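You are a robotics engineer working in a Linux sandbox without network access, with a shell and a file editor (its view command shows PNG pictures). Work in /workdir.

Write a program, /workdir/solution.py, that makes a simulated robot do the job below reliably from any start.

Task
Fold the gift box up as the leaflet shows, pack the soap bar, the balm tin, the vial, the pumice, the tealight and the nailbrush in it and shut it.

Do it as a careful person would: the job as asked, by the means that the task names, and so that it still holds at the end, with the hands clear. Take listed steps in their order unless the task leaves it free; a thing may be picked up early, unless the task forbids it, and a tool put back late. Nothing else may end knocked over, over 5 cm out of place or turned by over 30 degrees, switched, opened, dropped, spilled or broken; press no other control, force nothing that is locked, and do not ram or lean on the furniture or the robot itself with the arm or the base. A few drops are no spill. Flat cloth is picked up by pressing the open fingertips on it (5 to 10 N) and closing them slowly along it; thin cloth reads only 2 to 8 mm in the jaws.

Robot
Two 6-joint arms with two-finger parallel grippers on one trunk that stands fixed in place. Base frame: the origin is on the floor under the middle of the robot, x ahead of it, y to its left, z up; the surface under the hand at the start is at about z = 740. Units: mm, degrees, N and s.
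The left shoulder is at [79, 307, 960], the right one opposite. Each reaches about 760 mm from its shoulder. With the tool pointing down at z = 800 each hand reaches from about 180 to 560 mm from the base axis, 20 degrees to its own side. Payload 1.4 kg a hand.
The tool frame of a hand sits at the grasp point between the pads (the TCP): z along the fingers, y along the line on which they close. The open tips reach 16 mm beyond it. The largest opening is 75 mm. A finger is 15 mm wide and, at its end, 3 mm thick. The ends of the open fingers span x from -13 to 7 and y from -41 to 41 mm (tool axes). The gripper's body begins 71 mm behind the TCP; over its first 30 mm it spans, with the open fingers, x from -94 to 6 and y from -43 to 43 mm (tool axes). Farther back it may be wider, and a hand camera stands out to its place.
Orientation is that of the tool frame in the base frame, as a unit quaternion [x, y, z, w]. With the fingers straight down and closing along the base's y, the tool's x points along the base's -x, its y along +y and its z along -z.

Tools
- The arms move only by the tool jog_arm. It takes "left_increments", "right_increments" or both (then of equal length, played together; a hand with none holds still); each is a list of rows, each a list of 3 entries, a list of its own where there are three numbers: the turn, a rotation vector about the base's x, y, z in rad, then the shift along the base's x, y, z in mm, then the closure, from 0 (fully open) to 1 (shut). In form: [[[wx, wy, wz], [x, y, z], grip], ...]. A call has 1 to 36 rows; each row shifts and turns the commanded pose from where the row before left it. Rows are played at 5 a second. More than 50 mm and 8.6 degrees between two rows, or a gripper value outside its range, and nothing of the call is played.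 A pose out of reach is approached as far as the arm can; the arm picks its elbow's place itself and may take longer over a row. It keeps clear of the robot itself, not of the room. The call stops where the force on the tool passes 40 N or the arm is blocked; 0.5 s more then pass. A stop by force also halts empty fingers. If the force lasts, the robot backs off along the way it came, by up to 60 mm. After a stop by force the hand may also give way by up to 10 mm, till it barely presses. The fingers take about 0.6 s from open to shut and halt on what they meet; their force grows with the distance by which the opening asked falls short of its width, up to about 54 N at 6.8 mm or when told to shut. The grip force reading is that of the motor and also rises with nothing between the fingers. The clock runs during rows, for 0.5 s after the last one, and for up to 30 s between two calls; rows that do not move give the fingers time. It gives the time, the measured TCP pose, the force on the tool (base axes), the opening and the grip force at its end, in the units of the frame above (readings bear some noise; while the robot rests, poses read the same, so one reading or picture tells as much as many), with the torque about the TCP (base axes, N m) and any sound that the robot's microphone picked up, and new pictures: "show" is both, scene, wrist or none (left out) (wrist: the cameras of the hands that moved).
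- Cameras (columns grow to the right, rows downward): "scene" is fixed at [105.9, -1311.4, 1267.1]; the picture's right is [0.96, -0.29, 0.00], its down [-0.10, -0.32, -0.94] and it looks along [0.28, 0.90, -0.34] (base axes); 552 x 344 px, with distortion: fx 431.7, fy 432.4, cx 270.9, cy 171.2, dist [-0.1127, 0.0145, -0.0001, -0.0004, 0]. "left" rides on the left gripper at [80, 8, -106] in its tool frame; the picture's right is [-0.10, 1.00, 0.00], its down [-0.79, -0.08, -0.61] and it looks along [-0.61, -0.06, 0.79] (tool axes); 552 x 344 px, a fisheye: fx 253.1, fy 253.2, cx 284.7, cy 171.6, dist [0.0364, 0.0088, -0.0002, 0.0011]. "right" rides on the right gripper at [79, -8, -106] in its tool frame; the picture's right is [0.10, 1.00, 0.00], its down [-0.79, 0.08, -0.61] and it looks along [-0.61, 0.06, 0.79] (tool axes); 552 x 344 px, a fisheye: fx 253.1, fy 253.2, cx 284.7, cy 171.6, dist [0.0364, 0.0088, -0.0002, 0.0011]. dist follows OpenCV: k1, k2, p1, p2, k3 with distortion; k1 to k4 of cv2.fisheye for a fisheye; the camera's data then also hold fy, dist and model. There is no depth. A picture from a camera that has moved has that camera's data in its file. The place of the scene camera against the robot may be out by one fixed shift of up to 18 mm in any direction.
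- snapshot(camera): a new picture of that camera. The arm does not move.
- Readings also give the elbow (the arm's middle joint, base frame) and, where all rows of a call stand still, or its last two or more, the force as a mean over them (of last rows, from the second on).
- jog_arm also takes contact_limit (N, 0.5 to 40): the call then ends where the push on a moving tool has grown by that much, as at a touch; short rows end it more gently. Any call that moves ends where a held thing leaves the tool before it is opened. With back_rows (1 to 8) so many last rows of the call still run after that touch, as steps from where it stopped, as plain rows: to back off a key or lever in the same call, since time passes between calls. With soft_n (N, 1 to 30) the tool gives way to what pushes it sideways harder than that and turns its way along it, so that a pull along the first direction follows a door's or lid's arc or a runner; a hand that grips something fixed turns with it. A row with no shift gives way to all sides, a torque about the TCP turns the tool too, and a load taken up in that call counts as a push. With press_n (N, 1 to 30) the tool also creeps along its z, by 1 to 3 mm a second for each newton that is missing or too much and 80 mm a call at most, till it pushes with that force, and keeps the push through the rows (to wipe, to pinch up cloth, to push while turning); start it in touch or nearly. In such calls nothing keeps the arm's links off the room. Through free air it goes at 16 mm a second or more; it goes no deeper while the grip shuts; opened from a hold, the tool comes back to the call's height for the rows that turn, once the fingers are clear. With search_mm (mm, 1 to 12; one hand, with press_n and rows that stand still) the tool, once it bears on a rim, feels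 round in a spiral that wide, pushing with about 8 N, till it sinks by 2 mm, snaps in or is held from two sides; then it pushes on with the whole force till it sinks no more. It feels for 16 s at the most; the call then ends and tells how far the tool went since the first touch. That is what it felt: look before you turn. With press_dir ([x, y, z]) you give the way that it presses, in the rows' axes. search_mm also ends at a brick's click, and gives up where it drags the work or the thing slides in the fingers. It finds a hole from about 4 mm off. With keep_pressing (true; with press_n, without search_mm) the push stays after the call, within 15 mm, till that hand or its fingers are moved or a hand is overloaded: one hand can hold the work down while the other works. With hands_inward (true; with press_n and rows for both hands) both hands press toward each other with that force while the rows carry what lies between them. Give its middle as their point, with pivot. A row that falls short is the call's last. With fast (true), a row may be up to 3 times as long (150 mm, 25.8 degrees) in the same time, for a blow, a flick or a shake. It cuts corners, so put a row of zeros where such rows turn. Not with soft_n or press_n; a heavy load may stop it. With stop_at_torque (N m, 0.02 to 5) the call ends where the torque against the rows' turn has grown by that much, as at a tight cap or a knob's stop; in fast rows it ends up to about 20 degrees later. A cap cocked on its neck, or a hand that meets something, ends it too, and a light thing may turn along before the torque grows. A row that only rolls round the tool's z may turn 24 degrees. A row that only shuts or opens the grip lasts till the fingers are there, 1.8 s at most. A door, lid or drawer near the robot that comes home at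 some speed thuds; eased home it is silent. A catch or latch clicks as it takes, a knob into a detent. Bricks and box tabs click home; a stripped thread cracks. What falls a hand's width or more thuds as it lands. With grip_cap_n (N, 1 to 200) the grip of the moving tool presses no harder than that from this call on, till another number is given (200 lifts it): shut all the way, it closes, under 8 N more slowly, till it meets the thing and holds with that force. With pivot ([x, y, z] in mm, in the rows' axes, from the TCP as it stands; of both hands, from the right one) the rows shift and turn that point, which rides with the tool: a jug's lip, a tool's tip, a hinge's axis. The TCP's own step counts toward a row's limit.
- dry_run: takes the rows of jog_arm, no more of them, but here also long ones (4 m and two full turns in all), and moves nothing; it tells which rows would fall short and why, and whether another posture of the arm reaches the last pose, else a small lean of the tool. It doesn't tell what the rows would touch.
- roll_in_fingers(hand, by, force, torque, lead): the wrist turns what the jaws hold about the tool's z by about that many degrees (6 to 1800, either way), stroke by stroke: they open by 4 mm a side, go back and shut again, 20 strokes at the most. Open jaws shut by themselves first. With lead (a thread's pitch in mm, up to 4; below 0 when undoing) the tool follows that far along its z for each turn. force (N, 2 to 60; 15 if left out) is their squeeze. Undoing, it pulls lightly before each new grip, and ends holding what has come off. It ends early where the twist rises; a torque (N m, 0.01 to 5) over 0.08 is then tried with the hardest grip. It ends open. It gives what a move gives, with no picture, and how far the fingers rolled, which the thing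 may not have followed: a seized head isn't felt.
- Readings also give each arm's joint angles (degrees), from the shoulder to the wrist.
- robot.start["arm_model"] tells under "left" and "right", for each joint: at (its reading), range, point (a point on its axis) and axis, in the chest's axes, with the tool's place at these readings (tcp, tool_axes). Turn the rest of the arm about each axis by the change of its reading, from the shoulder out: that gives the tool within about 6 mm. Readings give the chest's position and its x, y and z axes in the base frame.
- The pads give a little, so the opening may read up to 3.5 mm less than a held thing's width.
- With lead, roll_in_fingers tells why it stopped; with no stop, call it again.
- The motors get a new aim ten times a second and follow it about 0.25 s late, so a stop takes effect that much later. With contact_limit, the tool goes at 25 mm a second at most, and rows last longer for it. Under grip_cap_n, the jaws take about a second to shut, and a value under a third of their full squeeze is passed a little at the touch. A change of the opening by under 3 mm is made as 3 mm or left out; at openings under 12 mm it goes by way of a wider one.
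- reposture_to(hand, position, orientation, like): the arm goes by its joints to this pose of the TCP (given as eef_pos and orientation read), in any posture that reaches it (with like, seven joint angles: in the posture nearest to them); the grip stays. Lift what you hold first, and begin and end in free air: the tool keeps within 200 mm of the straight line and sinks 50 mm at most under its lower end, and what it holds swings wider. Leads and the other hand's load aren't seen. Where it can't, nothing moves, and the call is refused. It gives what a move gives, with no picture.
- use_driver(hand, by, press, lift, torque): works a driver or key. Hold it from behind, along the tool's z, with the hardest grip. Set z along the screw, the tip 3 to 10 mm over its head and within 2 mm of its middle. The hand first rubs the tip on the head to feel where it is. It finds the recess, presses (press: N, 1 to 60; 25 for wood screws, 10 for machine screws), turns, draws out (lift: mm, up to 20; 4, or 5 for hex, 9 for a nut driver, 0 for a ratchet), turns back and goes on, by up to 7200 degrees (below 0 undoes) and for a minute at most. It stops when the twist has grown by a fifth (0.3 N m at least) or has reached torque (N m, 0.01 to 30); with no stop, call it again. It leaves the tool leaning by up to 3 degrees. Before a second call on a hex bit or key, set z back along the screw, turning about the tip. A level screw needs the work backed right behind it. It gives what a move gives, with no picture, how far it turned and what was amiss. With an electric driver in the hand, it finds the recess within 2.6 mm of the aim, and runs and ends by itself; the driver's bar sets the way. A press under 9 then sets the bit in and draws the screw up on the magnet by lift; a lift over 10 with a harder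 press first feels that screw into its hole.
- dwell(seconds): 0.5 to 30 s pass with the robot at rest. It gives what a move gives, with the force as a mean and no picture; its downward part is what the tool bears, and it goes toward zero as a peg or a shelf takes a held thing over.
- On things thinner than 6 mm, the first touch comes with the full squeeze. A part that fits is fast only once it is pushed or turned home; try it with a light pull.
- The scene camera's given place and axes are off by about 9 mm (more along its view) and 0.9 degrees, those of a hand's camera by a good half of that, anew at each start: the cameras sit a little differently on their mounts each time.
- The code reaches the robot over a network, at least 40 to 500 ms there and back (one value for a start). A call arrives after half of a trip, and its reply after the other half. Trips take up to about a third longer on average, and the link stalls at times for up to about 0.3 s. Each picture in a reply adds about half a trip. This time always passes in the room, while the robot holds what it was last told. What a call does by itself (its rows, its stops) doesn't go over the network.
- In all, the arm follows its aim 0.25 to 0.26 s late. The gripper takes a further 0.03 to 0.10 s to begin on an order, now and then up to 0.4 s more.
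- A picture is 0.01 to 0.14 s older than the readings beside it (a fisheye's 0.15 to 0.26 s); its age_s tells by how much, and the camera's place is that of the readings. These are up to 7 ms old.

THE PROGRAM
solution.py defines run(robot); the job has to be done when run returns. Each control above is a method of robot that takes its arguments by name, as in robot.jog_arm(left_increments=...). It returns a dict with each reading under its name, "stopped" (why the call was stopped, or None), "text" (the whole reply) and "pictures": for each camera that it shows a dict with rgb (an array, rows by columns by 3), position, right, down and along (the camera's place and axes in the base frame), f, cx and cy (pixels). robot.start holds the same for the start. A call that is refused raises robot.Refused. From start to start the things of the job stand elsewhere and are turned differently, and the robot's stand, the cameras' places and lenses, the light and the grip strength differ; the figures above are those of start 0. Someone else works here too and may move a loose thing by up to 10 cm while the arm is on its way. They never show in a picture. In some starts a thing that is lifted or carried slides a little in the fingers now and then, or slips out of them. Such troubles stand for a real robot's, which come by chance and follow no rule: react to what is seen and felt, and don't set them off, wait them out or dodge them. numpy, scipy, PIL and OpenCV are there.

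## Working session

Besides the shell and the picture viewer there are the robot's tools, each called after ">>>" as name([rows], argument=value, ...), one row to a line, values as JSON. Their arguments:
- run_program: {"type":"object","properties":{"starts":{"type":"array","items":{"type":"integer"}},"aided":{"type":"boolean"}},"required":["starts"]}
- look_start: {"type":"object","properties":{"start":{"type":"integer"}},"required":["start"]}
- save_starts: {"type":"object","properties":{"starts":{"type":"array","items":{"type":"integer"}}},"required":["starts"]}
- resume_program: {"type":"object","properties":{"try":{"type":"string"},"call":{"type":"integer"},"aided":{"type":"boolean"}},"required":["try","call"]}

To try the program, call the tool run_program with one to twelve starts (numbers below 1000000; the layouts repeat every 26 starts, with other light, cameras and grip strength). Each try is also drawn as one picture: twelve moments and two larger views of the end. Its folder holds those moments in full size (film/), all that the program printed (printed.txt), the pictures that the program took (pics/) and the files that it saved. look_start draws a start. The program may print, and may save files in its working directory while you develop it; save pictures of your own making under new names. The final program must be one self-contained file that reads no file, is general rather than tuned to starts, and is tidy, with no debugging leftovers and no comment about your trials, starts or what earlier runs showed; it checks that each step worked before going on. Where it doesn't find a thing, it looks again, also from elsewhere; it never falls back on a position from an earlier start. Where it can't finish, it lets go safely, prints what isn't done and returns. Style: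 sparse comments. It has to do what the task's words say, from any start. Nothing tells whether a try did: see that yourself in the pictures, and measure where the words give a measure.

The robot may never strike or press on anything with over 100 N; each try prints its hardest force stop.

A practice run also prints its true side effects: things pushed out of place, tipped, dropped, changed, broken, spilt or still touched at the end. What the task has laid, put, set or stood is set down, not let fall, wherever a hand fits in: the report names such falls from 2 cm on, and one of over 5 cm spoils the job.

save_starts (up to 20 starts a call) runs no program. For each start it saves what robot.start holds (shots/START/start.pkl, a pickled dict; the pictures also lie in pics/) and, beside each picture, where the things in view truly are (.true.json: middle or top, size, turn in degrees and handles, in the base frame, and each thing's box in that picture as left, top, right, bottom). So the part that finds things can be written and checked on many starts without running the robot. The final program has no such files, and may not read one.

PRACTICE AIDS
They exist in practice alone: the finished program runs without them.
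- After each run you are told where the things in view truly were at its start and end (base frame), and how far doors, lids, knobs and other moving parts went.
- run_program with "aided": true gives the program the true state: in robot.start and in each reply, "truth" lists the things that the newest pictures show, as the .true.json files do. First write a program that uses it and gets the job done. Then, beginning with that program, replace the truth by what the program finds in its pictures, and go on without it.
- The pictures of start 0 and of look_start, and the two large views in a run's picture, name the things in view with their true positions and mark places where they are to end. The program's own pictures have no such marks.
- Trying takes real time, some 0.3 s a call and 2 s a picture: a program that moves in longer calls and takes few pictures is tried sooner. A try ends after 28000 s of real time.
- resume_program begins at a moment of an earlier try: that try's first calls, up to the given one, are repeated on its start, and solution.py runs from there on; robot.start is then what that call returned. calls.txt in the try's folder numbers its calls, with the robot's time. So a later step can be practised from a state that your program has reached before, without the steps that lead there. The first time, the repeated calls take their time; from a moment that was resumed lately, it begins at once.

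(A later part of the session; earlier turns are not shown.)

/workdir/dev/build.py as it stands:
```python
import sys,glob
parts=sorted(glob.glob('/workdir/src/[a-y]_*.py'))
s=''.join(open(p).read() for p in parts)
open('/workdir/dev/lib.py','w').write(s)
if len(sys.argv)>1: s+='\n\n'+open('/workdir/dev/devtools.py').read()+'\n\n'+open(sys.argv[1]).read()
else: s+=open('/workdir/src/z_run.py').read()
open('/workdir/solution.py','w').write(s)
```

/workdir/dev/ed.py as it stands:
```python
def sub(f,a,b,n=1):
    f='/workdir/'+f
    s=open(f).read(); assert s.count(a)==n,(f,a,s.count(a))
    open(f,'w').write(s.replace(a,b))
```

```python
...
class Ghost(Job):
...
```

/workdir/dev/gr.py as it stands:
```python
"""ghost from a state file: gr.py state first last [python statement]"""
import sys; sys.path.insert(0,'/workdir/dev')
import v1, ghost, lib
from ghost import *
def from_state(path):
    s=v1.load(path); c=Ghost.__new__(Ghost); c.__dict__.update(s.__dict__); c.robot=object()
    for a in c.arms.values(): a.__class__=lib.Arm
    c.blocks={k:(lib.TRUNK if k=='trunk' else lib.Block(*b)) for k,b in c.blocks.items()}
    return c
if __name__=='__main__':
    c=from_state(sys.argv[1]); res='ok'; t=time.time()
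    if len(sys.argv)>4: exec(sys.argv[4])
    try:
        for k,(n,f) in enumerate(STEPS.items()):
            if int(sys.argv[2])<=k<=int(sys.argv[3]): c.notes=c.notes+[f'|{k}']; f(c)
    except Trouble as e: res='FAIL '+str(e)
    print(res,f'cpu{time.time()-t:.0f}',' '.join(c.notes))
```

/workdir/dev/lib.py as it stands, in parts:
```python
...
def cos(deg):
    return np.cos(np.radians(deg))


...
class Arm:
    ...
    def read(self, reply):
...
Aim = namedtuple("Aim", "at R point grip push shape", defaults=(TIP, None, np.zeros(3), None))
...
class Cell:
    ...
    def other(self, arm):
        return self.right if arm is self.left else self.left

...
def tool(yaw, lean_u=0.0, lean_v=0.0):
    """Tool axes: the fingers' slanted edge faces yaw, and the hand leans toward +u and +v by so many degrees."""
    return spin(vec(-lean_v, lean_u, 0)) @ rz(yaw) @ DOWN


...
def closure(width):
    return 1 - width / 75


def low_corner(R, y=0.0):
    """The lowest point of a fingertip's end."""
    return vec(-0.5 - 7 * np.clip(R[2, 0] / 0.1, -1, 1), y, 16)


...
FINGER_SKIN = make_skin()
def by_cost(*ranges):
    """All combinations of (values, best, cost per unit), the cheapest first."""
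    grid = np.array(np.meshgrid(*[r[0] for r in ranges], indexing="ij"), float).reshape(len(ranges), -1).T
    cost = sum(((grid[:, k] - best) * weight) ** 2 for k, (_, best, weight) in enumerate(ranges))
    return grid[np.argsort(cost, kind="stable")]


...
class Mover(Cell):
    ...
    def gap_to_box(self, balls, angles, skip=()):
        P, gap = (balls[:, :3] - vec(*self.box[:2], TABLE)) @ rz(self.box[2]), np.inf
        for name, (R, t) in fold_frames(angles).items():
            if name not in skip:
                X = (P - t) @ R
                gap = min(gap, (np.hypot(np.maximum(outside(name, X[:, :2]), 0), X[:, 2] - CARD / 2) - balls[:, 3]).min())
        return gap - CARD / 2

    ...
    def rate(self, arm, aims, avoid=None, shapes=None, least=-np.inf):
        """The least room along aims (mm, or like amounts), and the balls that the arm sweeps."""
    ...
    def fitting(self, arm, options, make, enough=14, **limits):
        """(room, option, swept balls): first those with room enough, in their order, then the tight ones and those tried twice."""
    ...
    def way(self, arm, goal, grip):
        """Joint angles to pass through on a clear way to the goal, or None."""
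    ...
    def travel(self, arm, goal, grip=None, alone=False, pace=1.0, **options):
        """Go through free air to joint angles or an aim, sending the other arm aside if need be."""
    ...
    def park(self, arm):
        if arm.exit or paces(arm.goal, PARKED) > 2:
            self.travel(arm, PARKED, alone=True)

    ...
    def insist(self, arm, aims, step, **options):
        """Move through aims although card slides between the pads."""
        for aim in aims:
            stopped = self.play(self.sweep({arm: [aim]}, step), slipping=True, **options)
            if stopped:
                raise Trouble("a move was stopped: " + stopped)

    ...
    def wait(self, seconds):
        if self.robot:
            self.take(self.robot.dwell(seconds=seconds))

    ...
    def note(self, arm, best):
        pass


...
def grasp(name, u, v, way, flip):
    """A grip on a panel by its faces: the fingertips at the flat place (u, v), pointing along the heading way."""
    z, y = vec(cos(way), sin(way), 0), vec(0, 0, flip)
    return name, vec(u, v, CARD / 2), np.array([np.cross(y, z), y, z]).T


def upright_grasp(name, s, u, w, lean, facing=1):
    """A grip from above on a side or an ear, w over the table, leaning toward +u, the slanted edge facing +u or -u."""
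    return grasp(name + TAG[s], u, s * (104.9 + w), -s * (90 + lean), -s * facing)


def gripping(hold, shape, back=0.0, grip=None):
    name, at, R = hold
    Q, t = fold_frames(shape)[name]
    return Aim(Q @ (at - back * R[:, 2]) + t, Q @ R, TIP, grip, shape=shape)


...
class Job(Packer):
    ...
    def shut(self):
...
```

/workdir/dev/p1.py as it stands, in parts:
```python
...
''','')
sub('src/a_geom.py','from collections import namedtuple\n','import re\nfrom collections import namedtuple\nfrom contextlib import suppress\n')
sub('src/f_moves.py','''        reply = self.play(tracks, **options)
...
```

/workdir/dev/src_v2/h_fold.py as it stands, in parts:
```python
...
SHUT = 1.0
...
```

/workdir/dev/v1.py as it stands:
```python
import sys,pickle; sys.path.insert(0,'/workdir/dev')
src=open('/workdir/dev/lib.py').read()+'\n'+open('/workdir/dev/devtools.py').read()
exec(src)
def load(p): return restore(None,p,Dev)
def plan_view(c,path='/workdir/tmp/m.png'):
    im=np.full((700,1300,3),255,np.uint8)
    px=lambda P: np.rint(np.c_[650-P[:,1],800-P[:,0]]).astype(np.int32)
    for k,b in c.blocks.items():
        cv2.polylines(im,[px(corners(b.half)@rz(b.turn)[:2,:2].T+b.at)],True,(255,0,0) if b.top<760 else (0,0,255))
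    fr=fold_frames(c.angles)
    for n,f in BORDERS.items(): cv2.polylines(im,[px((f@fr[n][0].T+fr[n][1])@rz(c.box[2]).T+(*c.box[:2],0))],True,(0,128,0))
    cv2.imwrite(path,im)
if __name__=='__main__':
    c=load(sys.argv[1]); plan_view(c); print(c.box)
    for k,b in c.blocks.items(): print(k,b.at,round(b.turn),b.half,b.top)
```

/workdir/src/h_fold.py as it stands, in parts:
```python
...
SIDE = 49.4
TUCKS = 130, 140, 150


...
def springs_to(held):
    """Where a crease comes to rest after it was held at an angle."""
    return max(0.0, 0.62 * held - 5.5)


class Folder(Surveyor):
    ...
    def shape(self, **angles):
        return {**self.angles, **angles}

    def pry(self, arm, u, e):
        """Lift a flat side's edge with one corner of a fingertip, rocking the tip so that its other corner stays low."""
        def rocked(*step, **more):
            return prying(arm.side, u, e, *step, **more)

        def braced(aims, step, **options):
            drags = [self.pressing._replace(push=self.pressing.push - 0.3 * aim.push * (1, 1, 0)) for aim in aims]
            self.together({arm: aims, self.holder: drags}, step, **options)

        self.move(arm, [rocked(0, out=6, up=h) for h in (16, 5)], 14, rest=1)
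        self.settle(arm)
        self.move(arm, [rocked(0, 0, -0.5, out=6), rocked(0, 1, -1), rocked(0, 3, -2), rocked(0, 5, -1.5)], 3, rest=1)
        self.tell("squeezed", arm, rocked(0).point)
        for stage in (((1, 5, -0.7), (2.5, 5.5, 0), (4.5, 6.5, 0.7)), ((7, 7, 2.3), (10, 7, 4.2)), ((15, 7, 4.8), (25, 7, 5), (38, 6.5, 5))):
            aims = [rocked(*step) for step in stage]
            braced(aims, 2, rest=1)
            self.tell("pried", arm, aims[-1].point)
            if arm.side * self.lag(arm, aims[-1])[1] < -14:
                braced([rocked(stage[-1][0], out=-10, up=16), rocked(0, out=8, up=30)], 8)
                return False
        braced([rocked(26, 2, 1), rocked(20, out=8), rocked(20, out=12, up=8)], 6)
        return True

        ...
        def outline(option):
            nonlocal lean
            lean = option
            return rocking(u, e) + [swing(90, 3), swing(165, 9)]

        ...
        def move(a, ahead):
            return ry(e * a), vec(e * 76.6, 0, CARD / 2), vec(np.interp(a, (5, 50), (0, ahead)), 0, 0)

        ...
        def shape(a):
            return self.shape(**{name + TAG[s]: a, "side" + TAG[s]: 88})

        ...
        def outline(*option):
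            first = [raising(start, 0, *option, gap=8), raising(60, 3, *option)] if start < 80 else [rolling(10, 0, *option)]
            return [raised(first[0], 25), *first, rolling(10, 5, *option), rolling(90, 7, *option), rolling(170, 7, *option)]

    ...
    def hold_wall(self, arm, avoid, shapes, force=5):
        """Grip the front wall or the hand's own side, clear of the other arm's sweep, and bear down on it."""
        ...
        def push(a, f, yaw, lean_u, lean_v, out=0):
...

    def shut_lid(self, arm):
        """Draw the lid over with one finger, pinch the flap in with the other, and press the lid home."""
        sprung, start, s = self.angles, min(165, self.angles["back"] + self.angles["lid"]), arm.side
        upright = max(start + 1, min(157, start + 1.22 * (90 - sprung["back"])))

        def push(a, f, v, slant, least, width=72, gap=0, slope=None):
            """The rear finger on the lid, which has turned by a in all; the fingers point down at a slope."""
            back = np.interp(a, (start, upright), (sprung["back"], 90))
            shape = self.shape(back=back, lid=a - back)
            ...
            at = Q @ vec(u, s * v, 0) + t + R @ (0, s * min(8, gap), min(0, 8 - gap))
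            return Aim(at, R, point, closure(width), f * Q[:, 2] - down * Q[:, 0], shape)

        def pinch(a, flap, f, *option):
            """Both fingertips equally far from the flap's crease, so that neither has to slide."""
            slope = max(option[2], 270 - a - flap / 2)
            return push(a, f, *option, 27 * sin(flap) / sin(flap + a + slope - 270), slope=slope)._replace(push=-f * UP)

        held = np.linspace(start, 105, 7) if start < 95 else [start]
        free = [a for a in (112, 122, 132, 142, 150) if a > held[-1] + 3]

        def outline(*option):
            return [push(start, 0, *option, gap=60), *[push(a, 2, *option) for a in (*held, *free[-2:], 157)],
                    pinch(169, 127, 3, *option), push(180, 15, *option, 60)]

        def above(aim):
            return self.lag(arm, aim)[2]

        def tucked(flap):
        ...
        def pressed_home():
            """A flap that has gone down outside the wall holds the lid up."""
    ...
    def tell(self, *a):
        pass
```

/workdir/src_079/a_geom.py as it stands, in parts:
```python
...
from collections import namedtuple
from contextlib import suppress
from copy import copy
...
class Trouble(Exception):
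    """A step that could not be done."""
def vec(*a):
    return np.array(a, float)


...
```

```bash
cd /workdir; cut -c1-220 runs/081_start350/log.txt | grep -v '^ spotted'; head -5 runs/080_start350/calls.txt; tail -3 runs/080_start350/calls.txt
```

```text
===== 10 shut the lid
 plan right [30, 15, 42] None 20
 plan left [0, -60, 55, 33] None 15
hold front t1345 c575 l tip[-74,60,34] lag[-0,-0,-0] P[-0.1,1.2,1.1] w8.9 box[329.0,2.0,0.0] inner=98
on t1349 c578 r tip[225,-32,124] lag[1,-2,-2] P[-1.3,-0.3,0.6] w72.2 
drawn t1357 c579 r tip[38,-35,172] lag[-7,-5,-19] P[-0.0,0.2,-0.2] w72.2 lid=26
over t1372 c584 r tip[-32,-31,98] lag[-2,-1,1] P[-0.1,0.1,-2.0] w72.2 box[323.0,1.0,-3.0] lid=64
pinched t1378 c588 r tip[-32,-32,95] lag[-2,-2,-2] P[-0.0,0.2,-0.8] w42.5 box[324.0,0.0,-2.0] lid=71
low t1382 c590 r tip[-43,-32,74] lag[-6,-2,-1] P[2.2,0.0,-3.3] w42.5 box[325.0,0.0,-2.0] flap=71 lid=78
171 2.5 -3 t1385 c592 r tip[-41,-32,68] lag[-3,-2,-3] P[-0.4,0.1,-1.6] w60.3 flap=64 lid=81
176 3 2 t1387 c593 r tip[-41,-31,62] lag[-2,-1,2] P[0.2,0.1,-3.6] w60.3 flap=52 lid=84
over t1390 c594 r tip[-33,-31,94] lag[-3,-1,-4] P[-0.4,0.3,-0.0] w69.6 flap=62 lid=72
pinched t1396 c598 r tip[-34,-32,92] lag[-4,-2,-6] P[1.0,0.0,-0.7] w20.7 box[344.0,1.0,1.0] flap=86 lid=77
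low t1400 c600 r tip[-36,-32,88] lag[1,-2,14] P[4.2,1.1,-7.3] w19.6 box[345.0,1.0,1.0] 
low t1401 c601 r tip[-37,-32,88] lag[0,-2,13] P[4.7,0.7,-10.0] w14.8 box[347.0,2.0,1.0] inner=96
over t1406 c603 r tip[-33,-31,95] lag[-3,-1,-3] P[-0.5,0.2,-0.6] w71.8 flap=77 lid=73
pinched t1413 c607 r tip[-33,-31,91] lag[-3,-1,-6] P[-0.2,-0.4,-0.1] w13.3 box[351.0,2.0,1.0] lid=78
low t1417 c609 r tip[-35,-32,85] lag[2,-2,11] P[2.5,1.1,-5.5] w13.3 flap=74 lid=79
low t1418 c610 r tip[-37,-32,83] lag[0,-2,8] P[3.3,0.3,-7.9] w8.9 box[352.0,2.0,1.0] flap=73
TROUBLE the flap catches on the front wall t1420 c611 box[355.0,2.0,1.0] flap=67 lid=75
 saw 618 left 364,0,1 d9.4,-1.9,-0.0 n259 0.96 back=50±1.2 lid=45±1.4(46) flap=79±2.7(71)
 saw 621 left 365,0,1 d9.7,-1.9,0.1 n264 0.94 back=49±0.9(49) lid=46±1.0(46) flap=71±1.3(71)
 plan left [30, 15, 42] None 26
 plan right [0, -60, 55, 33] None 17
hold front t1452 c625 r tip[-72,-60,35] lag[2,0,0] P[-0.0,-0.2,0.3] w8.9 box[357.0,2.0,1.0] flap=71 lid=46
on t1456 c628 l tip[98,31,182] lag[-0,1,-1] P[0.1,0.0,-0.7] w71.8 
drawn t1458 c629 l tip[66,31,179] lag[-1,1,-4] P[-0.4,0.1,-0.3] w71.8 lid=53
over t1474 c634 l tip[-7,24,115] lag[23,-6,18] P[-3.1,-0.4,-5.1] w72.2 box[311.0,-3.0,8.0] lid=59 bearL=110 back=67
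TROUBLE a wing catches on a side t1474 c634 
 saw 640 left 302,-1,12 d8.6,0.3,-0.5 n310 0.89 back=52±0.6(51) lid=47±0.6(48) flap=80±3.0(71)
 saw 644 right 300,-4,11 d7.3,-3.4,-0.6 n264 0.96 back=50±0.8(51) lid=49±0.8(48) flap=68±0.9(71)
 plan left [-20, 5] None 1
TROUBLE the left hand has no room for its next move t1493 c644 box[293.0,-1.0,12.0] lid=48 back=51
 saw 649 right 301,-4,12 d7.5,-3.0,-0.4 n282 0.97 back=49±0.7(51) lid=49±0.8(48) flap=68±1.1(71)
 saw 652 right 301,-4,12 d7.7,-3.0,-0.5 n281 0.97 back=49±0.7(51) lid=49±0.8(48) flap=68±1.1(71)
 plan left [-20, 5] None 1
TROUBLE the left hand has no room for its next move t1506 c652 
 saw 655 right 300,-4,12 d6.9,-3.4,-0.5 n303 0.91 back=50±0.8 lid=49±0.8(48) flap=68±1.2(71)
 saw 658 right 300,-4,11 d6.7,-3.2,-0.5 n303 0.91 back=50±0.8 lid=48±0.8(48) flap=68±1.1(71)
 plan left [-20, 5] None 1
TROUBLE the left hand has no room for its next move t1515 c658 
 saw 661 right 298,-4,11 d4.6,-3.4,-0.5 n254 0.75 back=50±1.1 lid=48±1.2(48) flap=69±1.7(71)
Traceback (most recent call last):
  File "solution.py", line 2469, in run
    STEPS[names[k]](c); dump(c, f'{k:02d}')
    ~~~~~~~~~~~~~~~^^^
  File "solution.py", line 2309, in shut
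    self.repeat(act, lambda failed: turned() > 170 and not failed, partial(self.look_at_lid, back=35, lid=35, flap=15), 5)
    ~~~~~~~~~~~^^^^^^^^^^^^^^^^^^^^^^^^^^^^^^^^^^^^^^^^^^^^^^^^^^^^^^^^^^^^^^^^^^^^^^^^^^^^^^^^^^^^^^^^^^^^^^^^^^^^^^^^^^^
  File "solution.py", line 2214, in repeat
    raise trouble or Trouble("it did not come out as it should")
  File "solution.py", line 2199, in attempt
    act()
    ~~~^^
  File "solution.py", line 2307, in act
    self.where_room(340, self.with_either(Job.shut_lid), self.look_at_lid, 4)
    ~~~~~~~~~~~~~~~^^^^^^^^^^^^^^^^^^^^^^^^^^^^^^^^^^^^^^^^^^^^^^^^^^^^^^^^^^
  File "solution.py", line 2234, in where_room
    step, moved = self.make_room(x, steps, enough, slack)
                  ~~~~~~~~~~~~~~^^^^^^^^^^^^^^^^^^^^^^^^^
  File "solution.py", line 1671, in make_room
    self.slide_box(self.box_way(box))
    ~~~~~~~~~~~~~~^^^^^^^^^^^^^^^^^^^
  File "solution.py", line 1642, in slide_box
    self.hold_sides(arms, by_cost(((-20, 0), 0, 0.5), ((-40, -25, -10, 5), -10, 1)), lambda: moves[1::2])
    ~~~~~~~~~~~~~~~^^^^^^^^^^^^^^^^^^^^^^^^^^^^^^^^^^^^^^^^^^^^^^^^^^^^^^^^^^^^^^^^^^^^^^^^^^^^^^^^^^^^^^
  File "solution.py", line 1617, in hold_sides
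    self.need(arms[0], best[0])
    ~~~~~~~~~^^^^^^^^^^^^^^^^^^
  File "solution.py", line 888, in need
    raise Trouble(f"the {arm.name} hand has no room for its next move")
<run_path>.Trouble: the left hand has no room for its next move

1 2.1 s jog_arm
2 4.1 s dwell
3 4.2 s snapshot
4 6.7 s jog_arm
5 8.7 s dwell
670 1544.3 s dwell
671 1544.5 s snapshot
672 1547.9 s jog_arm
```

```bash
cd /workdir; for s in 339 340 342 344 348 349 352 353 357 358; do echo $s $(awk '/===== 8/,/===== 10/' runs/079_start$s/log.txt | grep -oE '^(held|off).*flap=[0-9]+|flap=[0-9]+±[0-9.]+\([0-9]+\)' | grep -oE 'flap=.*' | tr '\n' ' '); done; sed -n '/def shut_lid/,$p' src/h_fold.py | tail -62
```

```text
339 flap=132 flap=77 flap=81±1.1(77)
340 flap=133 flap=78 flap=81±1.1(78)
342 flap=132 flap=77 flap=79±1.1(77)
344 flap=133 flap=77 flap=79±1.0(77)
348 flap=132 flap=77 flap=81±1.1(76)
349 flap=131 flap=77 flap=78±1.0(77)
352 flap=132 flap=77 flap=82±0.9(77)
353 flap=131 flap=77 flap=80±1.2(77)
357 flap=132 flap=77 flap=81±1.0(77)
358 flap=132 flap=77 flap=78±1.0(77)
                    pinch(169, 127, 3, *option), push(180, 15, *option, 60)]

        def above(aim):
            return self.lag(arm, aim)[2]

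        def tucked(flap):
            over = push(157, 1.5, *option)
            self.insist(arm, [over], 5, rest=2)
            self.tell("over", arm, over.point)
            if above(over) > 14:
                raise Trouble("a wing catches on a side")
            aims = [pinch(157, a, 1.8, *option) for a in (55, 75, 95, flap)] + [pinch(a, flap, 2.2, *option) for a in (163, 169)]
            self.insist(arm, aims[:4], 4, rest=1, grip_cap_n=25)
            self.tell("pinched", arm, aims[3].point)
            for stage in aims[4:], [pinch(169, flap + 15, 4, *option)]:
                self.insist(arm, stage, 4, rest=2)
                self.tell("low", arm, stage[-1].point)
                if above(stage[-1]) < 7:
                    return True
            self.insist(arm, [pinch(155, flap, 1, *option)], 5)

        def pressed_home():
            """A flap that has gone down outside the wall holds the lid up."""
            self.insist(arm, [push(170, 2.5, *option, 40, slope=66)], 5, rest=2, grip_cap_n=200)
            lags = []
            for a, f in (171, 2.5), (176, 3), (180, 5), (180, 14):
                aim = push(a, f, *option, 60)
                self.insist(arm, [aim], 5, rest=2)
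                lags.append(above(aim))
                self.tell(f"{a} {f} {above(aim):.0f}", arm, aim.point)
                if lags[-1] > min(12, lags[0] + 3) and start < 165:
                    return False
            return True

        option = self.choose(arm, by_cost(((15, 30, 45), 35, 0.3), ((0, 15, 30), 15, 0.5), ((42, 47, 52), 44, 1)), outline)
        aims = outline(*option)
        self.note(arm, (self.rate(arm, aims)[0], option, None))
        self.travel(arm, aims[0])
        if len(held) > 1:
            self.hold_wall(self.other(arm), self.rate(arm, aims[:len(held) + 1])[1], [aims[1].shape, aims[len(held)].shape])
        self.move(arm, [push(start, 0, *option, gap=8)], 9)
        self.move(arm, [push(start, 0, *option)], 4, rest=1)
        self.tell("on", arm, aims[1].point)
        self.move(arm, [push(a, min(1.5, (a - start) / 15), *option) for a in held], 7, rest=1)
        self.tell("drawn", arm, aims[len(held)].point)
        try:
            self.angles = aims[len(held)].shape
            self.park(self.other(arm))
        finally:
            self.angles = sprung
        if start < 165:
            self.angles = self.shape(back=springs_to(90), lid=springs_to(80))
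            self.move(arm, [push(a, 1.8, *option) for a in free or [157]], 5)
        if not any((start >= 165 or tucked(flap)) and pressed_home() for flap in TUCKS):
            raise Trouble("the flap catches on the front wall")
        self.wait(12)
        self.move(arm, [push(180, 0, *option, 60, gap) for gap in (0, 20, 70)], 5)
        self.angles = self.shape(back=90, lid=90)
        self.tell("off", arm)

    def tell(self, *a):
        pass
```

```bash
cd /workdir/dev; cat > p82.py <<'EOF'
from ed import sub
f='src/h_fold.py'
sub('src/a_geom.py','from contextlib import suppress','from contextlib import contextmanager, suppress')
sub(f,'''    def pry(self, arm, u, e):''','''    @contextmanager
    def held_at(self, shape):
        """Plan for a shape that the box keeps only while a hand holds it so."""
        rest, self.angles = self.angles, shape
        try:
            yield
        finally:
            self.angles = rest

    def pry(self, arm, u, e):''')
sub(f,'''    def shut_lid(self, arm):''','''    def stop_behind(self, arm, avoid):
        """Plant the shut fingers on the table against the back wall, if there is room, so that the box cannot give way."""
        def aims(v, facing, lean_u, lean_v):
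            R = tool(90 * facing * arm.side, lean_u, arm.side * lean_v)
            skin = FINGER_SKIN @ R.T
            at = vec(78 - skin[skin[:, 2] < SIDE, 0].min(), arm.side * v, 0)
            steps = ((30, 0, 45), (0, 0, 0)), ((30, 0, 9), (0, 0, 0)), ((0, 0, 7), (-1, 0, 0)), ((0, 0, 0), (-1, 0, -10))
            return [Aim(at + shift, R, low_corner(R), SHUT, vec(*push)) for shift, push in steps]

        options = by_cost(((-15, 15, 45), 0, 0.3), ((1, -1), 0, 0), ((0, 10, 20), 10, 0.5), ((0, 15, 30), 0, 0.5))
        room, option, _ = next(self.fitting(arm, options, aims, avoid=avoid), (0, None, None))
        self.note(arm, (room, option, None))
        if room > 5:
            down = aims(*option)
            self.travel(arm, down[0], alone=True)
            arm.exit = [down[1]._replace(at=down[2].at), down[1], down[0]]
            self.move(arm, down[1:3], 6, rest=1)
            self.tell("behind", arm, down[0].point)
            self.move(arm, down[3:], 5, rest=1)
            self.tell("planted", arm, down[0].point)

    def shut_lid(self, arm):''')
sub(f,'''        held = np.linspace(start, 105, 7) if start < 95 else [start]
        free = [a for a in (112, 122, 132, 142, 150) if a > held[-1] + 3]
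''','''        # A lid that has been down before drags its wings over the back ears, so the tray is held for longer.
        until = 105 if start < 75 else 138
        held = np.linspace(start, until, 7) if start < until - 10 else [start]
        free = [a for a in (112, 122, 132, 142, 150) if a > held[-1] + 3] + [157]
''')
sub(f,'''for a in (*held, *free[-2:], 157)],
                    pinch(169, 127, 3, *option)''','''for a in (*held, *free[-3:])],
                    pinch(169, 140, 3, *option)''')
sub(f,'''            over = push(157, 1.5, *option)
            self.insist(arm, [over], 5, rest=2)
            self.tell("over", arm, over.point)
            if above(over) > 14:
                raise Trouble("a wing catches on a side")
            aims = [pinch(157''','''            self.insist(arm, [over], 5, rest=1)
            aims = [pinch(157''')
s=open('/workdir/'+f).read()
a=s.index('        aims = outline(*option)\n        self.note(arm, (self.rate(arm, aims)[0], option, None))\n        self.travel(arm, aims[0])\n        if len(held)'); b=s.index('        self.move(arm, [push(180, 0, *option, 60, gap)')
s=s[:a]+'''        aims, over, other = outline(*option), push(157, 1.5, *option), self.other(arm)
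        self.note(arm, (self.rate(arm, aims)[0], option, None))
        self.travel(arm, aims[0])
        if len(held) > 1:
            self.hold_wall(other, self.rate(arm, aims[:len(held) + 1])[1], [aims[1].shape, aims[len(held)].shape])
        self.move(arm, [push(start, 0, *option, gap=8)], 9)
        self.move(arm, [push(start, 0, *option)], 4, rest=1)
        self.tell("on", arm, aims[1].point)
        self.move(arm, [push(a, min(1.5, (a - start) / 15), *option) for a in held], 7, rest=1)
        self.tell("drawn", arm, aims[len(held)].point)
        with self.held_at(aims[len(held)].shape):
            self.park(other)
        if start < 165:
            self.angles = self.shape(back=springs_to(90), lid=springs_to(80))
            self.move(arm, [push(a, 1.8, *option) for a in free], 5, rest=2)
            self.tell("over", arm, over.point)
            if above(over) > 14:
                raise Trouble("a wing catches on a side")
            with self.held_at(over.shape):
                self.stop_behind(other, self.rate(arm, aims[-3:])[1])
                home = any(tucked(flap) and pressed_home() for flap in TUCKS)
                self.park(other)
            if not home:
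                raise Trouble("the flap catches on the front wall")
        else:
            pressed_home()
        self.wait(8)
'''+s[b:]
open('/workdir/'+f,'w').write(s)
sub(f,'TUCKS = 130, 140, 150\n','TUCKS = 120, 130, 140\n')
EOF
python p82.py; cd ..; cat > dev/e82.py <<'EOF'
FROM='/workdir/runs/080_start350/09.state'
TUCKS=(60,120,135)
EOF
python dev/build.py dev/e82.py; export OMP_NUM_THREADS=1; python dev/gr.py runs/080_start350/09.state 10 10;  python dev/gr.py runs/080_start350/09.state 10 10 "c.angles.update(back=50,lid=47,flap=70)"; for s in 339 340 349 353; do python dev/gr.py runs/079_start$s/09.state 10 10; done
```

```text
ok cpu3 |10 r20 l15 l17
FAIL there is no place on the table where the hands have room cpu42 |10 !there is no place on the table where the h !there is no place on the table where the h !there is no place on the table where the h !there is no place on the table where the h !there is no place on the table where the h
ok cpu3 |10 r20 l24 l19
ok cpu2 |10 l16 r13 r19
ok cpu2 |10 r20 l22 l17
ok cpu2 |10 l21 r10 r18
```

```bash
cd /workdir; cat > dev/t82.py <<'EOF'
import sys; sys.path.insert(0,'/workdir/dev')
from gr import *
c=from_state('/workdir/runs/080_start350/09.state'); c.angles.update(back=50,lid=47,flap=70)
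def hw(self, arm, avoid, shapes, force=5):
    def hold(side, along, lean, w):
        if side: return upright_grasp("side", arm.side, along, w, -lean), (64 - w) / cos(lean)
        name, at, R = grasp("front", -76.6 - w, -arm.side * along, -arm.side * lean, arm.side)
        return (name, at + (0, 0, 3.3), R), (64 - w) / cos(lean)
    print(shapes[-1]['back'],shapes[-1]['lid'])
    for option in by_cost(((0, 1), 1, 5), ((-90,-75, -60, -45), -45, 0.3), ((30, 45, 55, 60,68), 15, 0.6), ((33,), 20, 1.5)):
        g, back = hold(*option)
        fingers = self.fingers(gripping(g, self.angles), closure(45))
        held = ("floor", g[0]) if option[0] else ("floor", "front", "top", "inner", "fearL", "fearR")
        cl=min(self.gap_to_box(fingers, shape, held) for shape in shapes)
        aims=[gripping(g, self.angles, back, closure(45)), gripping(g, self.angles, 0, SHUT)]
        print(option, round(cl), 'alone',round(self.rate(arm,aims)[0]),'shapes',round(self.rate(arm,aims,shapes=shapes)[0]),'avoid',round(self.rate(arm,aims,avoid)[0]))
    raise SystemExit
Ghost.hold_wall=hw
c.shut_lid(c.right)
EOF
OMP_NUM_THREADS=1 python dev/t82.py
```

```text
83.60655737704917 54.39344262295083
[  1. -45.  30.  33.] -3 alone -29 shapes -29 avoid -29
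[  1. -60.  30.  33.] -6 alone -29 shapes -29 avoid -29
[  0. -45.  30.  33.] -8 alone 48 shapes -2 avoid -21
[  0. -60.  30.  33.] -8 alone 48 shapes -2 avoid -17
[  1. -75.  30.  33.] -9 alone -29 shapes -29 avoid -29
[  0. -75.  30.  33.] -8 alone 48 shapes -2 avoid -14
[  1. -90.  30.  33.] -9 alone -29 shapes -29 avoid -31
[  0. -90.  30.  33.] -8 alone 49 shapes -2 avoid -4
[  1. -45.  45.  33.] -6 alone -51 shapes -51 avoid -51
[  1. -60.  45.  33.] -8 alone -66 shapes -66 avoid -66
[  0. -45.  45.  33.] -10 alone 40 shapes -4 avoid -12
[  0. -60.  45.  33.] -10 alone 41 shapes -4 avoid -4
[  1. -75.  45.  33.] -3 alone -69 shapes -69 avoid -69
[  0. -75.  45.  33.] -10 alone 44 shapes 1 avoid 9
[  1. -90.  45.  33.] 6 alone -69 shapes -69 avoid -69
[  0. -90.  45.  33.] -10 alone 44 shapes 14 avoid 24
[  1. -45.  55.  33.] -7 alone -66 shapes -66 avoid -66
[  1. -60.  55.  33.] -3 alone -68 shapes -68 avoid -68
[  0. -45.  55.  33.] -9 alone 16 shapes -2 avoid 0
[  0. -60.  55.  33.] -9 alone 16 shapes 5 avoid 14
[  1. -75.  55.  33.] -3 alone -83 shapes -83 avoid -83
[  0. -75.  55.  33.] -9 alone 19 shapes 13 avoid 19
[  1. -45.  60.  33.] -5 alone -80 shapes -80 avoid -80
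[  1. -60.  60.  33.] -3 alone -80 shapes -80 avoid -80
[  0. -45.  60.  33.] -8 alone 2 shapes -1 avoid 2
[  1. -90.  55.  33.] 7 alone -96 shapes -96 avoid -96
[  0. -60.  60.  33.] -8 alone 2 shapes 2 avoid 2
[  0. -90.  55.  33.] -4 alone 24 shapes 14 avoid 24
[  1. -75.  60.  33.] -3 alone -82 shapes -82 avoid -82
[  0. -75.  60.  33.] -6 alone 7 shapes 7 avoid 7
[  1. -90.  60.  33.] 8 alone -97 shapes -97 avoid -97
[  0. -90.  60.  33.] -2 alone 10 shapes 10 avoid 10
[  1. -45.  68.  33.] -5 alone -101 shapes -101 avoid -101
[  1. -60.  68.  33.] -4 alone -101 shapes -101 avoid -101
[  0. -45.  68.  33.] -9 alone -13 shapes -13 avoid -13
[  0. -60.  68.  33.] -9 alone -14 shapes -14 avoid -14
[  1. -75.  68.  33.] -3 alone -101 shapes -101 avoid -101
[  0. -75.  68.  33.] -1 alone -13 shapes -13 avoid -13
[  1. -90.  68.  33.] 9 alone -101 shapes -101 avoid -101
[  0. -90.  68.  33.] -2 alone -13 shapes -13 avoid -13
```

```bash
cd /workdir/dev; cat > p83.py <<'EOF'
from ed import sub
f='src/h_fold.py'
sub(f,'''        # A lid that has been down before drags its wings over the back ears, so the tray is held for longer.
        until = 105 if start < 75 else 138
        held = np.linspace(start, until, 7) if start < until - 10 else [start]
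''','''        held = np.linspace(start, 105, 7) if start < 90 else [start]
''')
EOF
python p83.py; cd ..; python dev/build.py dev/e82.py
```

```text
(no output)
```

>>> resume_program(try="080_start350", call=568, aided=true)

```text
start 350: the program ran to its end; ended at 1451 s after 50 calls; force stops 0; side effects: none; picture: runs/082_start350/film.png
truly, at the start (base frame, mm): gift box middle [364.0, -45.0, 741.0], turned -79.0 degrees; soap bar middle [463.0, 321.0, 757.0], turned 134.0 degrees; gift box inside top [366.0, -44.0, 743.0], turned -79.0 degrees; balm tin middle [399.0, 266.0, 757.0], turned 120.0 degrees; vial middle [334.0, 211.0, 757.0], turned 127.0 degrees; pumice middle [417.0, -379.0, 757.0], turned 95.0 degrees; tealight middle [500.0, -360.0, 756.0], turned 103.0 degrees; nailbrush middle [583.0, -342.0, 757.0], turned 109.0 degrees; gift box left side middle [339.0, 84.0, 741.0], turned to 0.0 degrees (shut 90.0, open 0.0); gift box right side middle [389.0, -173.0, 741.0], turned to 0.0 degrees (shut 90.0, open 0.0); gift box right front ear middle [289.0, -193.0, 741.0], turned to -0.0 degrees (shut 90.0, open 0.0); gift box left front ear middle [238.0, 64.0, 741.0], turned to -0.0 degrees (shut 90.0, open 0.0); gift box left back ear middle [437.0, 103.0, 741.0], turned to 0.0 degrees (shut 90.0, open 0.0); gift box front wall middle [265.0, -64.0, 741.0], turned to -0.0 degrees (shut 90.0, open 0.0); gift box right back ear middle [488.0, -154.0, 741.0], turned to 0.0 degrees (shut 90.0, open 0.0); gift box wall top middle [237.0, -70.0, 741.0], turned to -0.0 degrees (shut 90.0, open 0.0)
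truly, at the end (base frame, mm): gift box middle [330.0, -4.0, 741.0], turned -87.0 degrees; gift box inside top [332.0, -4.0, 743.0], turned -87.0 degrees; soap board middle [399.0, 266.0, 744.0], turned 130.0 degrees; brush board middle [501.0, -360.0, 744.0], turned 103.0 degrees; yellow t-shirt middle [492.0, 531.0, 773.0], its own corners (two of the hem, then the upper outer ends) [[507.0, 575.0, 741.0], [512.0, 520.0, 741.0], [511.0, 432.0, 741.0], [441.0, 576.0, 741.0]], the middle of its top edge [490.0, 501.0, 797.0], 19% lying open; gift box left side middle [324.0, 102.0, 766.0], turned to 89.7 degrees (shut 90.0, open 0.0); gift box left lid wing middle [327.0, 98.0, 768.0], turned to 87.9 degrees (shut 90.0, open 0.0); gift box right side middle [337.0, -111.0, 766.0], turned to 89.7 degrees (shut 90.0, open 0.0); gift box right lid wing middle [339.0, -107.0, 768.0], turned to 87.9 degrees (shut 90.0, open 0.0); gift box right front ear middle [262.0, -86.0, 766.0], turned to 89.6 degrees (shut 90.0, open 0.0); muslin middle [505.0, -603.0, 754.0], its own corners [[494.0, -533.0, 741.0], [440.0, -578.0, 741.0], [534.0, -641.0, 767.0], [579.0, -571.0, 741.0]], 22% lying open; gift box lid middle [336.0, -4.0, 787.0], turned to 92.8 degrees (shut 90.0, open 0.0); gift box wall top middle [257.0, -9.0, 791.0], turned to 82.0 degrees (shut 90.0, open 0.0)
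truly, parts that move: gift box left side turns from 90 (shut) to 0 (open) degrees: 0 at the start, 0 to 89.7 on the way, 89.7 at the end; gift box right side turns from 90 (shut) to 0 (open) degrees: 0 at the start, 0 to 89.7 on the way, 89.7 at the end; gift box right front ear turns from 90 (shut) to 0 (open) degrees: -0 at the start, -0 to 89.6 on the way, 89.6 at the end; gift box left front ear turns from 90 (shut) to 0 (open) degrees: -0 at the start, -0 to 89.6 on the way, 89.6 at the end; gift box left back ear turns from 90 (shut) to 0 (open) degrees: 0 at the start, 0 to 92.7 on the way, 92.7 at the end; gift box front wall turns from 90 (shut) to 0 (open) degrees: -0 at the start, -0 to 89.6 on the way, 89.5 at the end; gift box right back ear turns from 90 (shut) to 0 (open) degrees: 0 at the start, 0 to 90 on the way, 89.9 at the end; gift box wall top turns from 90 (shut) to 0 (open) degrees: -0 at the start, -0 to 82.5 on the way, 82 at the end
10:c617t1447
```

```bash
cd /workdir; cut -c1-220 runs/082_start350/log.txt | grep -v '^ spotted'
```

```text
===== 10 shut the lid
 plan right [30, 15, 42] None 20
 plan left [0, -60, 55, 33] None 15
hold front t1345 c575 l tip[-73,59,35] lag[0,-1,0] P[-0.0,0.1,-0.3] w8.9 inner=98
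on t1349 c578 r tip[225,-31,124] lag[-0,-1,-2] P[-0.7,-0.1,-0.1] w72.2 box[329.0,3.0,-1.0] 
drawn t1357 c579 r tip[38,-35,172] lag[-7,-5,-19] P[-0.2,0.1,-0.0] w72.2 lid=26
over t1372 c583 r tip[-32,-32,97] lag[-2,-2,-1] P[0.3,-0.1,-2.9] w72.2 box[324.0,1.0,-3.0] lid=65
 plan left [15, 1, 10, 15] None 17
behind t1379 c585 l tip[84,16,6] lag[-7,1,-1] P[-0.3,0.6,0.6] w0.0 back=90
planted t1380 c586 l tip[85,19,1] lag[-7,4,1] P[-0.5,-0.9,-8.9] w0.0 
pinched t1388 c591 r tip[-32,-32,96] lag[-2,-2,-2] P[-0.1,0.1,-0.8] w46.2 box[324.0,1.0,-2.0] 
low t1392 c593 r tip[-39,-30,75] lag[-2,-0,0] P[0.8,0.1,-2.5] w46.6 flap=73 lid=77
171 2.5 -2 t1395 c595 r tip[-42,-31,68] lag[-3,-1,-2] P[-0.1,0.1,-1.9] w59.9 flap=64 lid=81
176 3 1 t1397 c596 r tip[-42,-31,61] lag[-3,-1,1] P[0.4,0.0,-3.3] w59.6 flap=49 lid=84
pinched t1405 c601 r tip[-38,-34,91] lag[-8,-4,-7] P[1.7,0.5,-0.4] w27.0 box[330.0,-5.0,3.0] back=86 flap=94 bearL=89 lid=76
low t1409 c603 r tip[-42,-34,69] lag[-5,-4,-5] P[1.3,0.3,-1.5] w27.0 box[331.0,-5.0,3.0] flap=100 lid=85
171 2.5 -3 t1413 c605 r tip[-39,-32,68] lag[-0,-2,-3] P[-0.7,0.3,-1.2] w60.3 box[331.0,-4.0,3.0] flap=92
176 3 -4 t1415 c606 r tip[-40,-32,57] lag[-0,-2,-4] P[-0.7,0.2,-0.9] w60.3 back=87 flap=89 lid=90
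180 5 -6 t1416 c607 r tip[-42,-33,46] lag[-2,-3,-6] P[-0.6,0.0,-1.8] w60.3 back=90 flap=88 bearL=92 lid=93
180 14 -7 t1418 c608 r tip[-43,-33,45] lag[-3,-3,-8] P[-0.2,0.2,-11.5] w60.3 
off t1438 c613 r tip[-67,-29,112] lag[0,1,-0] P[-0.5,0.5,0.1] w60.3 box[330.0,-4.0,3.0] wingR=88
 saw 617 left 338,-6,3 d8.5,-1.9,0.1 n235 0.87 back=89±0.5(90) lid=87±0.6(93) flap=82±4.0
CHECKPOINT 10 call 617
cpu 3 angles front=89 top=90 inner=90 back=89 lid=87 flap=82 sideL=89 fearL=90 bearL=90 wingL=87 sideR=89 fearR=90 bearR=90 wingR=87
```

```bash
cd /workdir; cat > dev/t83.py <<'EOF'
import sys; sys.path.insert(0,'/workdir/dev')
from gr import *
c=from_state(sys.argv[1])
def sb(self, arm, avoid):
    if self.robot is None: return
    def aims(v, facing, lean_u, lean_v):
        R = tool(90 * facing * arm.side, lean_u, arm.side * lean_v)
        skin = FINGER_SKIN @ R.T
        at = vec(78 - skin[skin[:, 2] < SIDE, 0].min(), arm.side * v, 0)
        steps = ((30, 0, 45), (0, 0, 0)), ((30, 0, 9), (0, 0, 0)), ((0, 0, 7), (-1, 0, 0)), ((0, 0, 0), (-1, 0, -10))
        return [Aim(at + shift, R, low_corner(R), SHUT, vec(*push)) for shift, push in steps]
    print(arm.name, self.taken)
    for facing in (1,-1):
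      for lu in (0,10,20):
        for lv in (0,15,30):
            R = tool(90 * facing * arm.side, lu, arm.side * lv); skin = FINGER_SKIN @ R.T; k=skin[skin[:,2]<SIDE]; cp=k[k[:,0]<k[:,0].min()+1]
            print(facing,lu,lv,'contact v',arm.side*cp[:,1].mean().round(),'w',cp[:,2].mean().round(),[(round(self.rate(arm,aims(v,facing,lu,lv))[0]),round(self.rate(arm,aims(v,facing,lu,lv),avoid)[0])) for v in (-60,-45,-30,-15,0,15)])
    raise SystemExit
Ghost.stop_behind=sb
c.shut()
EOF
OMP_NUM_THREADS=1 python dev/t83.py runs/080_start350/09.state; OMP_NUM_THREADS=1 python dev/t83.py runs/079_start353/09.state
```

```text
left [('right', np.float64(30.0), np.float64(15.0), np.float64(42.0)), ('left', np.float64(0.0), np.float64(-60.0), np.float64(55.0), np.float64(33.0))]
1 0 0 contact v 24.0 w 47.0 [(-16, -46), (-13, -46), (-9, -39), (-6, -29), (-2, -18), (2, -9)]
1 0 15 contact v 92.0 w 47.0 [(-8, -35), (-4, -25), (0, -14), (4, -3), (8, 4), (12, 12)]
1 0 30 contact v 101.0 w 22.0 [(-5, -11), (-4, -4), (-4, -4), (-4, -4), (-4, -4), (-3, -3)]
1 10 0 contact v 22.0 w 46.0 [(-250, -250), (-8, -50), (-4, -38), (-1, -26), (3, -15), (7, -7)]
1 10 15 contact v 87.0 w 47.0 [(-3, -31), (1, -21), (5, -10), (9, -1), (13, 9), (17, 17)]
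1 10 30 contact v 102.0 w 25.0 [(-5, -11), (-5, -5), (-5, -5), (-5, -5), (0, 0), (1, 1)]
1 20 0 contact v 1.0 w 3.0 [(-250, -250), (-250, -250), (-250, -250), (-250, -250), (-250, -250), (-250, -250)]
1 20 15 contact v 48.0 w 25.0 [(-250, -250), (-1, -40), (12, -30), (16, -19), (17, -9), (19, 1)]
1 20 30 contact v 100.0 w 26.0 [(-5, -28), (-5, -18), (-5, -9), (-5, -5), (3, 3), (4, 4)]
-1 0 0 contact v -24.0 w 47.0 [(-250, -250), (-250, -250), (-250, -250), (-250, -250), (8, -64), (19, -50)]
-1 0 15 contact v 20.0 w 47.0 [(2, -66), (20, -51), (20, -44), (20, -45), (20, -39), (20, -30)]
-1 0 30 contact v 36.0 w 47.0 [(16, -47), (16, -38), (16, -28), (16, -23), (16, -18), (16, -10)]
-1 10 0 contact v -22.0 w 46.0 [(-250, -250), (-250, -250), (-250, -250), (-250, -250), (-250, -250), (-250, -250)]
-1 10 15 contact v 20.0 w 46.0 [(-250, -250), (-250, -250), (-250, -250), (-6, -52), (26, -39), (26, -30)]
-1 10 30 contact v 35.0 w 47.0 [(22, -39), (22, -36), (22, -29), (22, -21), (22, -11), (22, -1)]
-1 20 0 contact v -1.0 w 3.0 [(-250, -250), (-250, -250), (-250, -250), (-250, -250), (-250, -250), (-250, -250)]
-1 20 15 contact v 4.0 w 2.0 [(-250, -250), (-250, -250), (-250, -250), (-250, -250), (-250, -250), (-250, -250)]
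-1 20 30 contact v 8.0 w -0.0 [(-250, -250), (-250, -250), (-250, -250), (7, -35), (26, -24), (26, -14)]
right [('left', np.float64(30.0), np.float64(15.0), np.float64(42.0)), ('right', np.float64(0.0), np.float64(-30.0), np.float64(55.0), np.float64(20.0))]
1 0 0 contact v 24.0 w 47.0 [(-24, -52), (-21, -41), (-18, -29), (-14, -19), (-10, -10), (-6, -6)]
1 0 15 contact v 92.0 w 47.0 [(-17, -27), (-13, -17), (-9, -9), (-5, -5), (-1, -1), (3, 3)]
1 0 30 contact v 101.0 w 22.0 [(-14, -14), (-10, -10), (-5, -5), (-4, -4), (-4, -4), (-3, -3)]
1 10 0 contact v 22.0 w 46.0 [(-250, -250), (-250, -250), (-250, -250), (-9, -39), (-6, -26), (-2, -16)]
1 10 15 contact v 87.0 w 47.0 [(-11, -41), (-8, -31), (-4, -21), (0, -11), (5, -1), (9, 9)]
1 10 30 contact v 102.0 w 25.0 [(-7, -20), (-5, -10), (-5, -5), (-5, -5), (0, 0), (1, 1)]
1 20 0 contact v 1.0 w 3.0 [(-250, -250), (-250, -250), (-250, -250), (-250, -250), (-250, -250), (-250, -250)]
1 20 15 contact v 48.0 w 25.0 [(-250, -250), (-250, -250), (-250, -250), (-250, -250), (3, -12), (11, -3)]
1 20 30 contact v 100.0 w 26.0 [(-5, -29), (-5, -19), (-5, -9), (-5, -5), (3, 3), (4, 4)]
-1 0 0 contact v -24.0 w 47.0 [(-250, -250), (-250, -250), (-250, -250), (-250, -250), (-250, -250), (-250, -250)]
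-1 0 15 contact v 20.0 w 47.0 [(-250, -250), (-250, -250), (16, -52), (20, -39), (20, -29), (20, -23)]
-1 0 30 contact v 36.0 w 47.0 [(16, -34), (16, -28), (16, -21), (16, -13), (16, -4), (16, 6)]
-1 10 0 contact v -22.0 w 46.0 [(-250, -250), (-250, -250), (-250, -250), (-250, -250), (-250, -250), (-250, -250)]
-1 10 15 contact v 20.0 w 46.0 [(-250, -250), (-250, -250), (-250, -250), (-250, -250), (-250, -250), (-3, -42)]
-1 10 30 contact v 35.0 w 47.0 [(-250, -250), (21, -41), (22, -31), (22, -20), (22, -11), (22, -1)]
-1 20 0 contact v -1.0 w 3.0 [(-250, -250), (-250, -250), (-250, -250), (-250, -250), (-250, -250), (-250, -250)]
-1 20 15 contact v 4.0 w 2.0 [(-250, -250), (-250, -250), (-250, -250), (-250, -250), (-250, -250), (-250, -250)]
-1 20 30 contact v 8.0 w -0.0 [(-250, -250), (-250, -250), (-250, -250), (-250, -250), (-250, -250), (-250, -250)]
```

```bash
cd /workdir/dev; cat > p84.py <<'EOF'
from ed import sub
f='src/h_fold.py'
sub(f,'''        def aims(v, facing, lean_u, lean_v):
            R = tool(90 * facing * arm.side, lean_u, arm.side * lean_v)
''','''        def aims(v, lean_u, lean_v):
            R = tool(90 * arm.side, lean_u, arm.side * lean_v)
''')
sub(f,'by_cost(((-15, 15, 45), 0, 0.3), ((1, -1), 0, 0), ((0, 10, 20), 10, 0.5), ((0, 15, 30), 0, 0.5))','by_cost((range(0, 51, 10), 0, 0.3), ((10, 15, 20), 20, 1), ((10, 15, 20), 10, 0.5))')
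sub(f,'next(self.fitting(arm, options, aims, avoid=avoid), (0, None, None))','next(self.fitting(arm, options, aims, 12, avoid=avoid), (0, None, None))')
EOF
python p84.py; cd ..; cat > dev/e83.py <<'EOF'
FROM='/workdir/runs/080_start350/09.state'
EOF
python dev/build.py dev/e83.py; export OMP_NUM_THREADS=1; for s in 339 340 349 353 352; do python dev/gr.py runs/079_start$s/09.state 10 10 "Ghost.note=lambda s,a,b: s.robot and print(a.name,b)" | tail -2; done
```

```text
left (np.float64(16.217340786154786), array([30., 15., 20.]), None)
ok cpu2 |10
right (np.float64(13.0790835979845), array([20., 20., 20.]), None)
ok cpu2 |10
left (np.float64(12.543810064991778), array([20., 15., 20.]), None)
ok cpu2 |10
right (np.float64(12.544295810264963), array([20., 15., 20.]), None)
ok cpu2 |10
left (np.float64(12.127492245167517), array([20., 20., 20.]), None)
ok cpu2 |10
```

>>> resume_program(try="080_start350", call=568, aided=true)

```text
start 350: the program ran to its end; ended at 1434 s after 40 calls; force stops 0; side effects: none; picture: runs/083_start350/film.png
truly, at the start (base frame, mm): gift box middle [364.0, -45.0, 741.0], turned -79.0 degrees; soap bar middle [463.0, 321.0, 757.0], turned 134.0 degrees; gift box inside top [366.0, -44.0, 743.0], turned -79.0 degrees; balm tin middle [399.0, 266.0, 757.0], turned 120.0 degrees; vial middle [334.0, 211.0, 757.0], turned 127.0 degrees; pumice middle [417.0, -379.0, 757.0], turned 95.0 degrees; tealight middle [500.0, -360.0, 756.0], turned 103.0 degrees; nailbrush middle [583.0, -342.0, 757.0], turned 109.0 degrees; gift box left side middle [339.0, 84.0, 741.0], turned to 0.0 degrees (shut 90.0, open 0.0); gift box right side middle [389.0, -173.0, 741.0], turned to 0.0 degrees (shut 90.0, open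 0.0); gift box right front ear middle [289.0, -193.0, 741.0], turned to -0.0 degrees (shut 90.0, open 0.0); gift box left front ear middle [238.0, 64.0, 741.0], turned to -0.0 degrees (shut 90.0, open 0.0); gift box left back ear middle [437.0, 103.0, 741.0], turned to 0.0 degrees (shut 90.0, open 0.0); gift box front wall middle [265.0, -64.0, 741.0], turned to -0.0 degrees (shut 90.0, open 0.0); gift box right back ear middle [488.0, -154.0, 741.0], turned to 0.0 degrees (shut 90.0, open 0.0); gift box wall top middle [237.0, -70.0, 741.0], turned to -0.0 degrees (shut 90.0, open 0.0)
truly, at the end (base frame, mm): gift box middle [330.0, -3.0, 741.0], turned -87.0 degrees; gift box inside top [332.0, -3.0, 743.0], turned -87.0 degrees; soap board middle [399.0, 266.0, 744.0], turned 130.0 degrees; brush board middle [501.0, -360.0, 744.0], turned 103.0 degrees; yellow t-shirt middle [492.0, 531.0, 773.0], its own corners (two of the hem, then the upper outer ends) [[507.0, 575.0, 741.0], [512.0, 520.0, 741.0], [511.0, 432.0, 741.0], [441.0, 576.0, 741.0]], the middle of its top edge [490.0, 501.0, 797.0], 19% lying open; gift box left lid wing middle [329.0, 100.0, 770.0], turned to 87.9 degrees (shut 90.0, open 0.0); gift box left side middle [325.0, 103.0, 766.0], turned to 89.7 degrees (shut 90.0, open 0.0); gift box right side middle [335.0, -110.0, 766.0], turned to 89.7 degrees (shut 90.0, open 0.0); gift box right lid wing middle [338.0, -106.0, 770.0], turned to 87.8 degrees (shut 90.0, open 0.0); gift box right front ear middle [260.0, -84.0, 766.0], turned to 89.6 degrees (shut 90.0, open 0.0); muslin middle [505.0, -603.0, 754.0], its own corners [[494.0, -533.0, 741.0], [440.0, -578.0, 741.0], [534.0, -641.0, 767.0], [579.0, -571.0, 741.0]], 22% lying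 open; gift box lid middle [336.0, -3.0, 788.0], turned to 92.4 degrees (shut 90.0, open 0.0); gift box wall top middle [257.0, -6.0, 791.0], turned to 82.1 degrees (shut 90.0, open 0.0)
truly, parts that move: gift box left side turns from 90 (shut) to 0 (open) degrees: 0 at the start, 0 to 89.7 on the way, 89.7 at the end; gift box right side turns from 90 (shut) to 0 (open) degrees: 0 at the start, 0 to 89.7 on the way, 89.7 at the end; gift box right front ear turns from 90 (shut) to 0 (open) degrees: -0 at the start, -0 to 89.6 on the way, 89.6 at the end; gift box left front ear turns from 90 (shut) to 0 (open) degrees: -0 at the start, -0 to 89.6 on the way, 89.6 at the end; gift box left back ear turns from 90 (shut) to 0 (open) degrees: 0 at the start, 0 to 93.8 on the way, 91.1 at the end; gift box front wall turns from 90 (shut) to 0 (open) degrees: -0 at the start, -0 to 89.6 on the way, 89.5 at the end; gift box right back ear turns from 90 (shut) to 0 (open) degrees: 0 at the start, 0 to 90 on the way, 89.9 at the end; gift box wall top turns from 90 (shut) to 0 (open) degrees: -0 at the start, -0 to 82.6 on the way, 82.1 at the end
10:c607t1430
```

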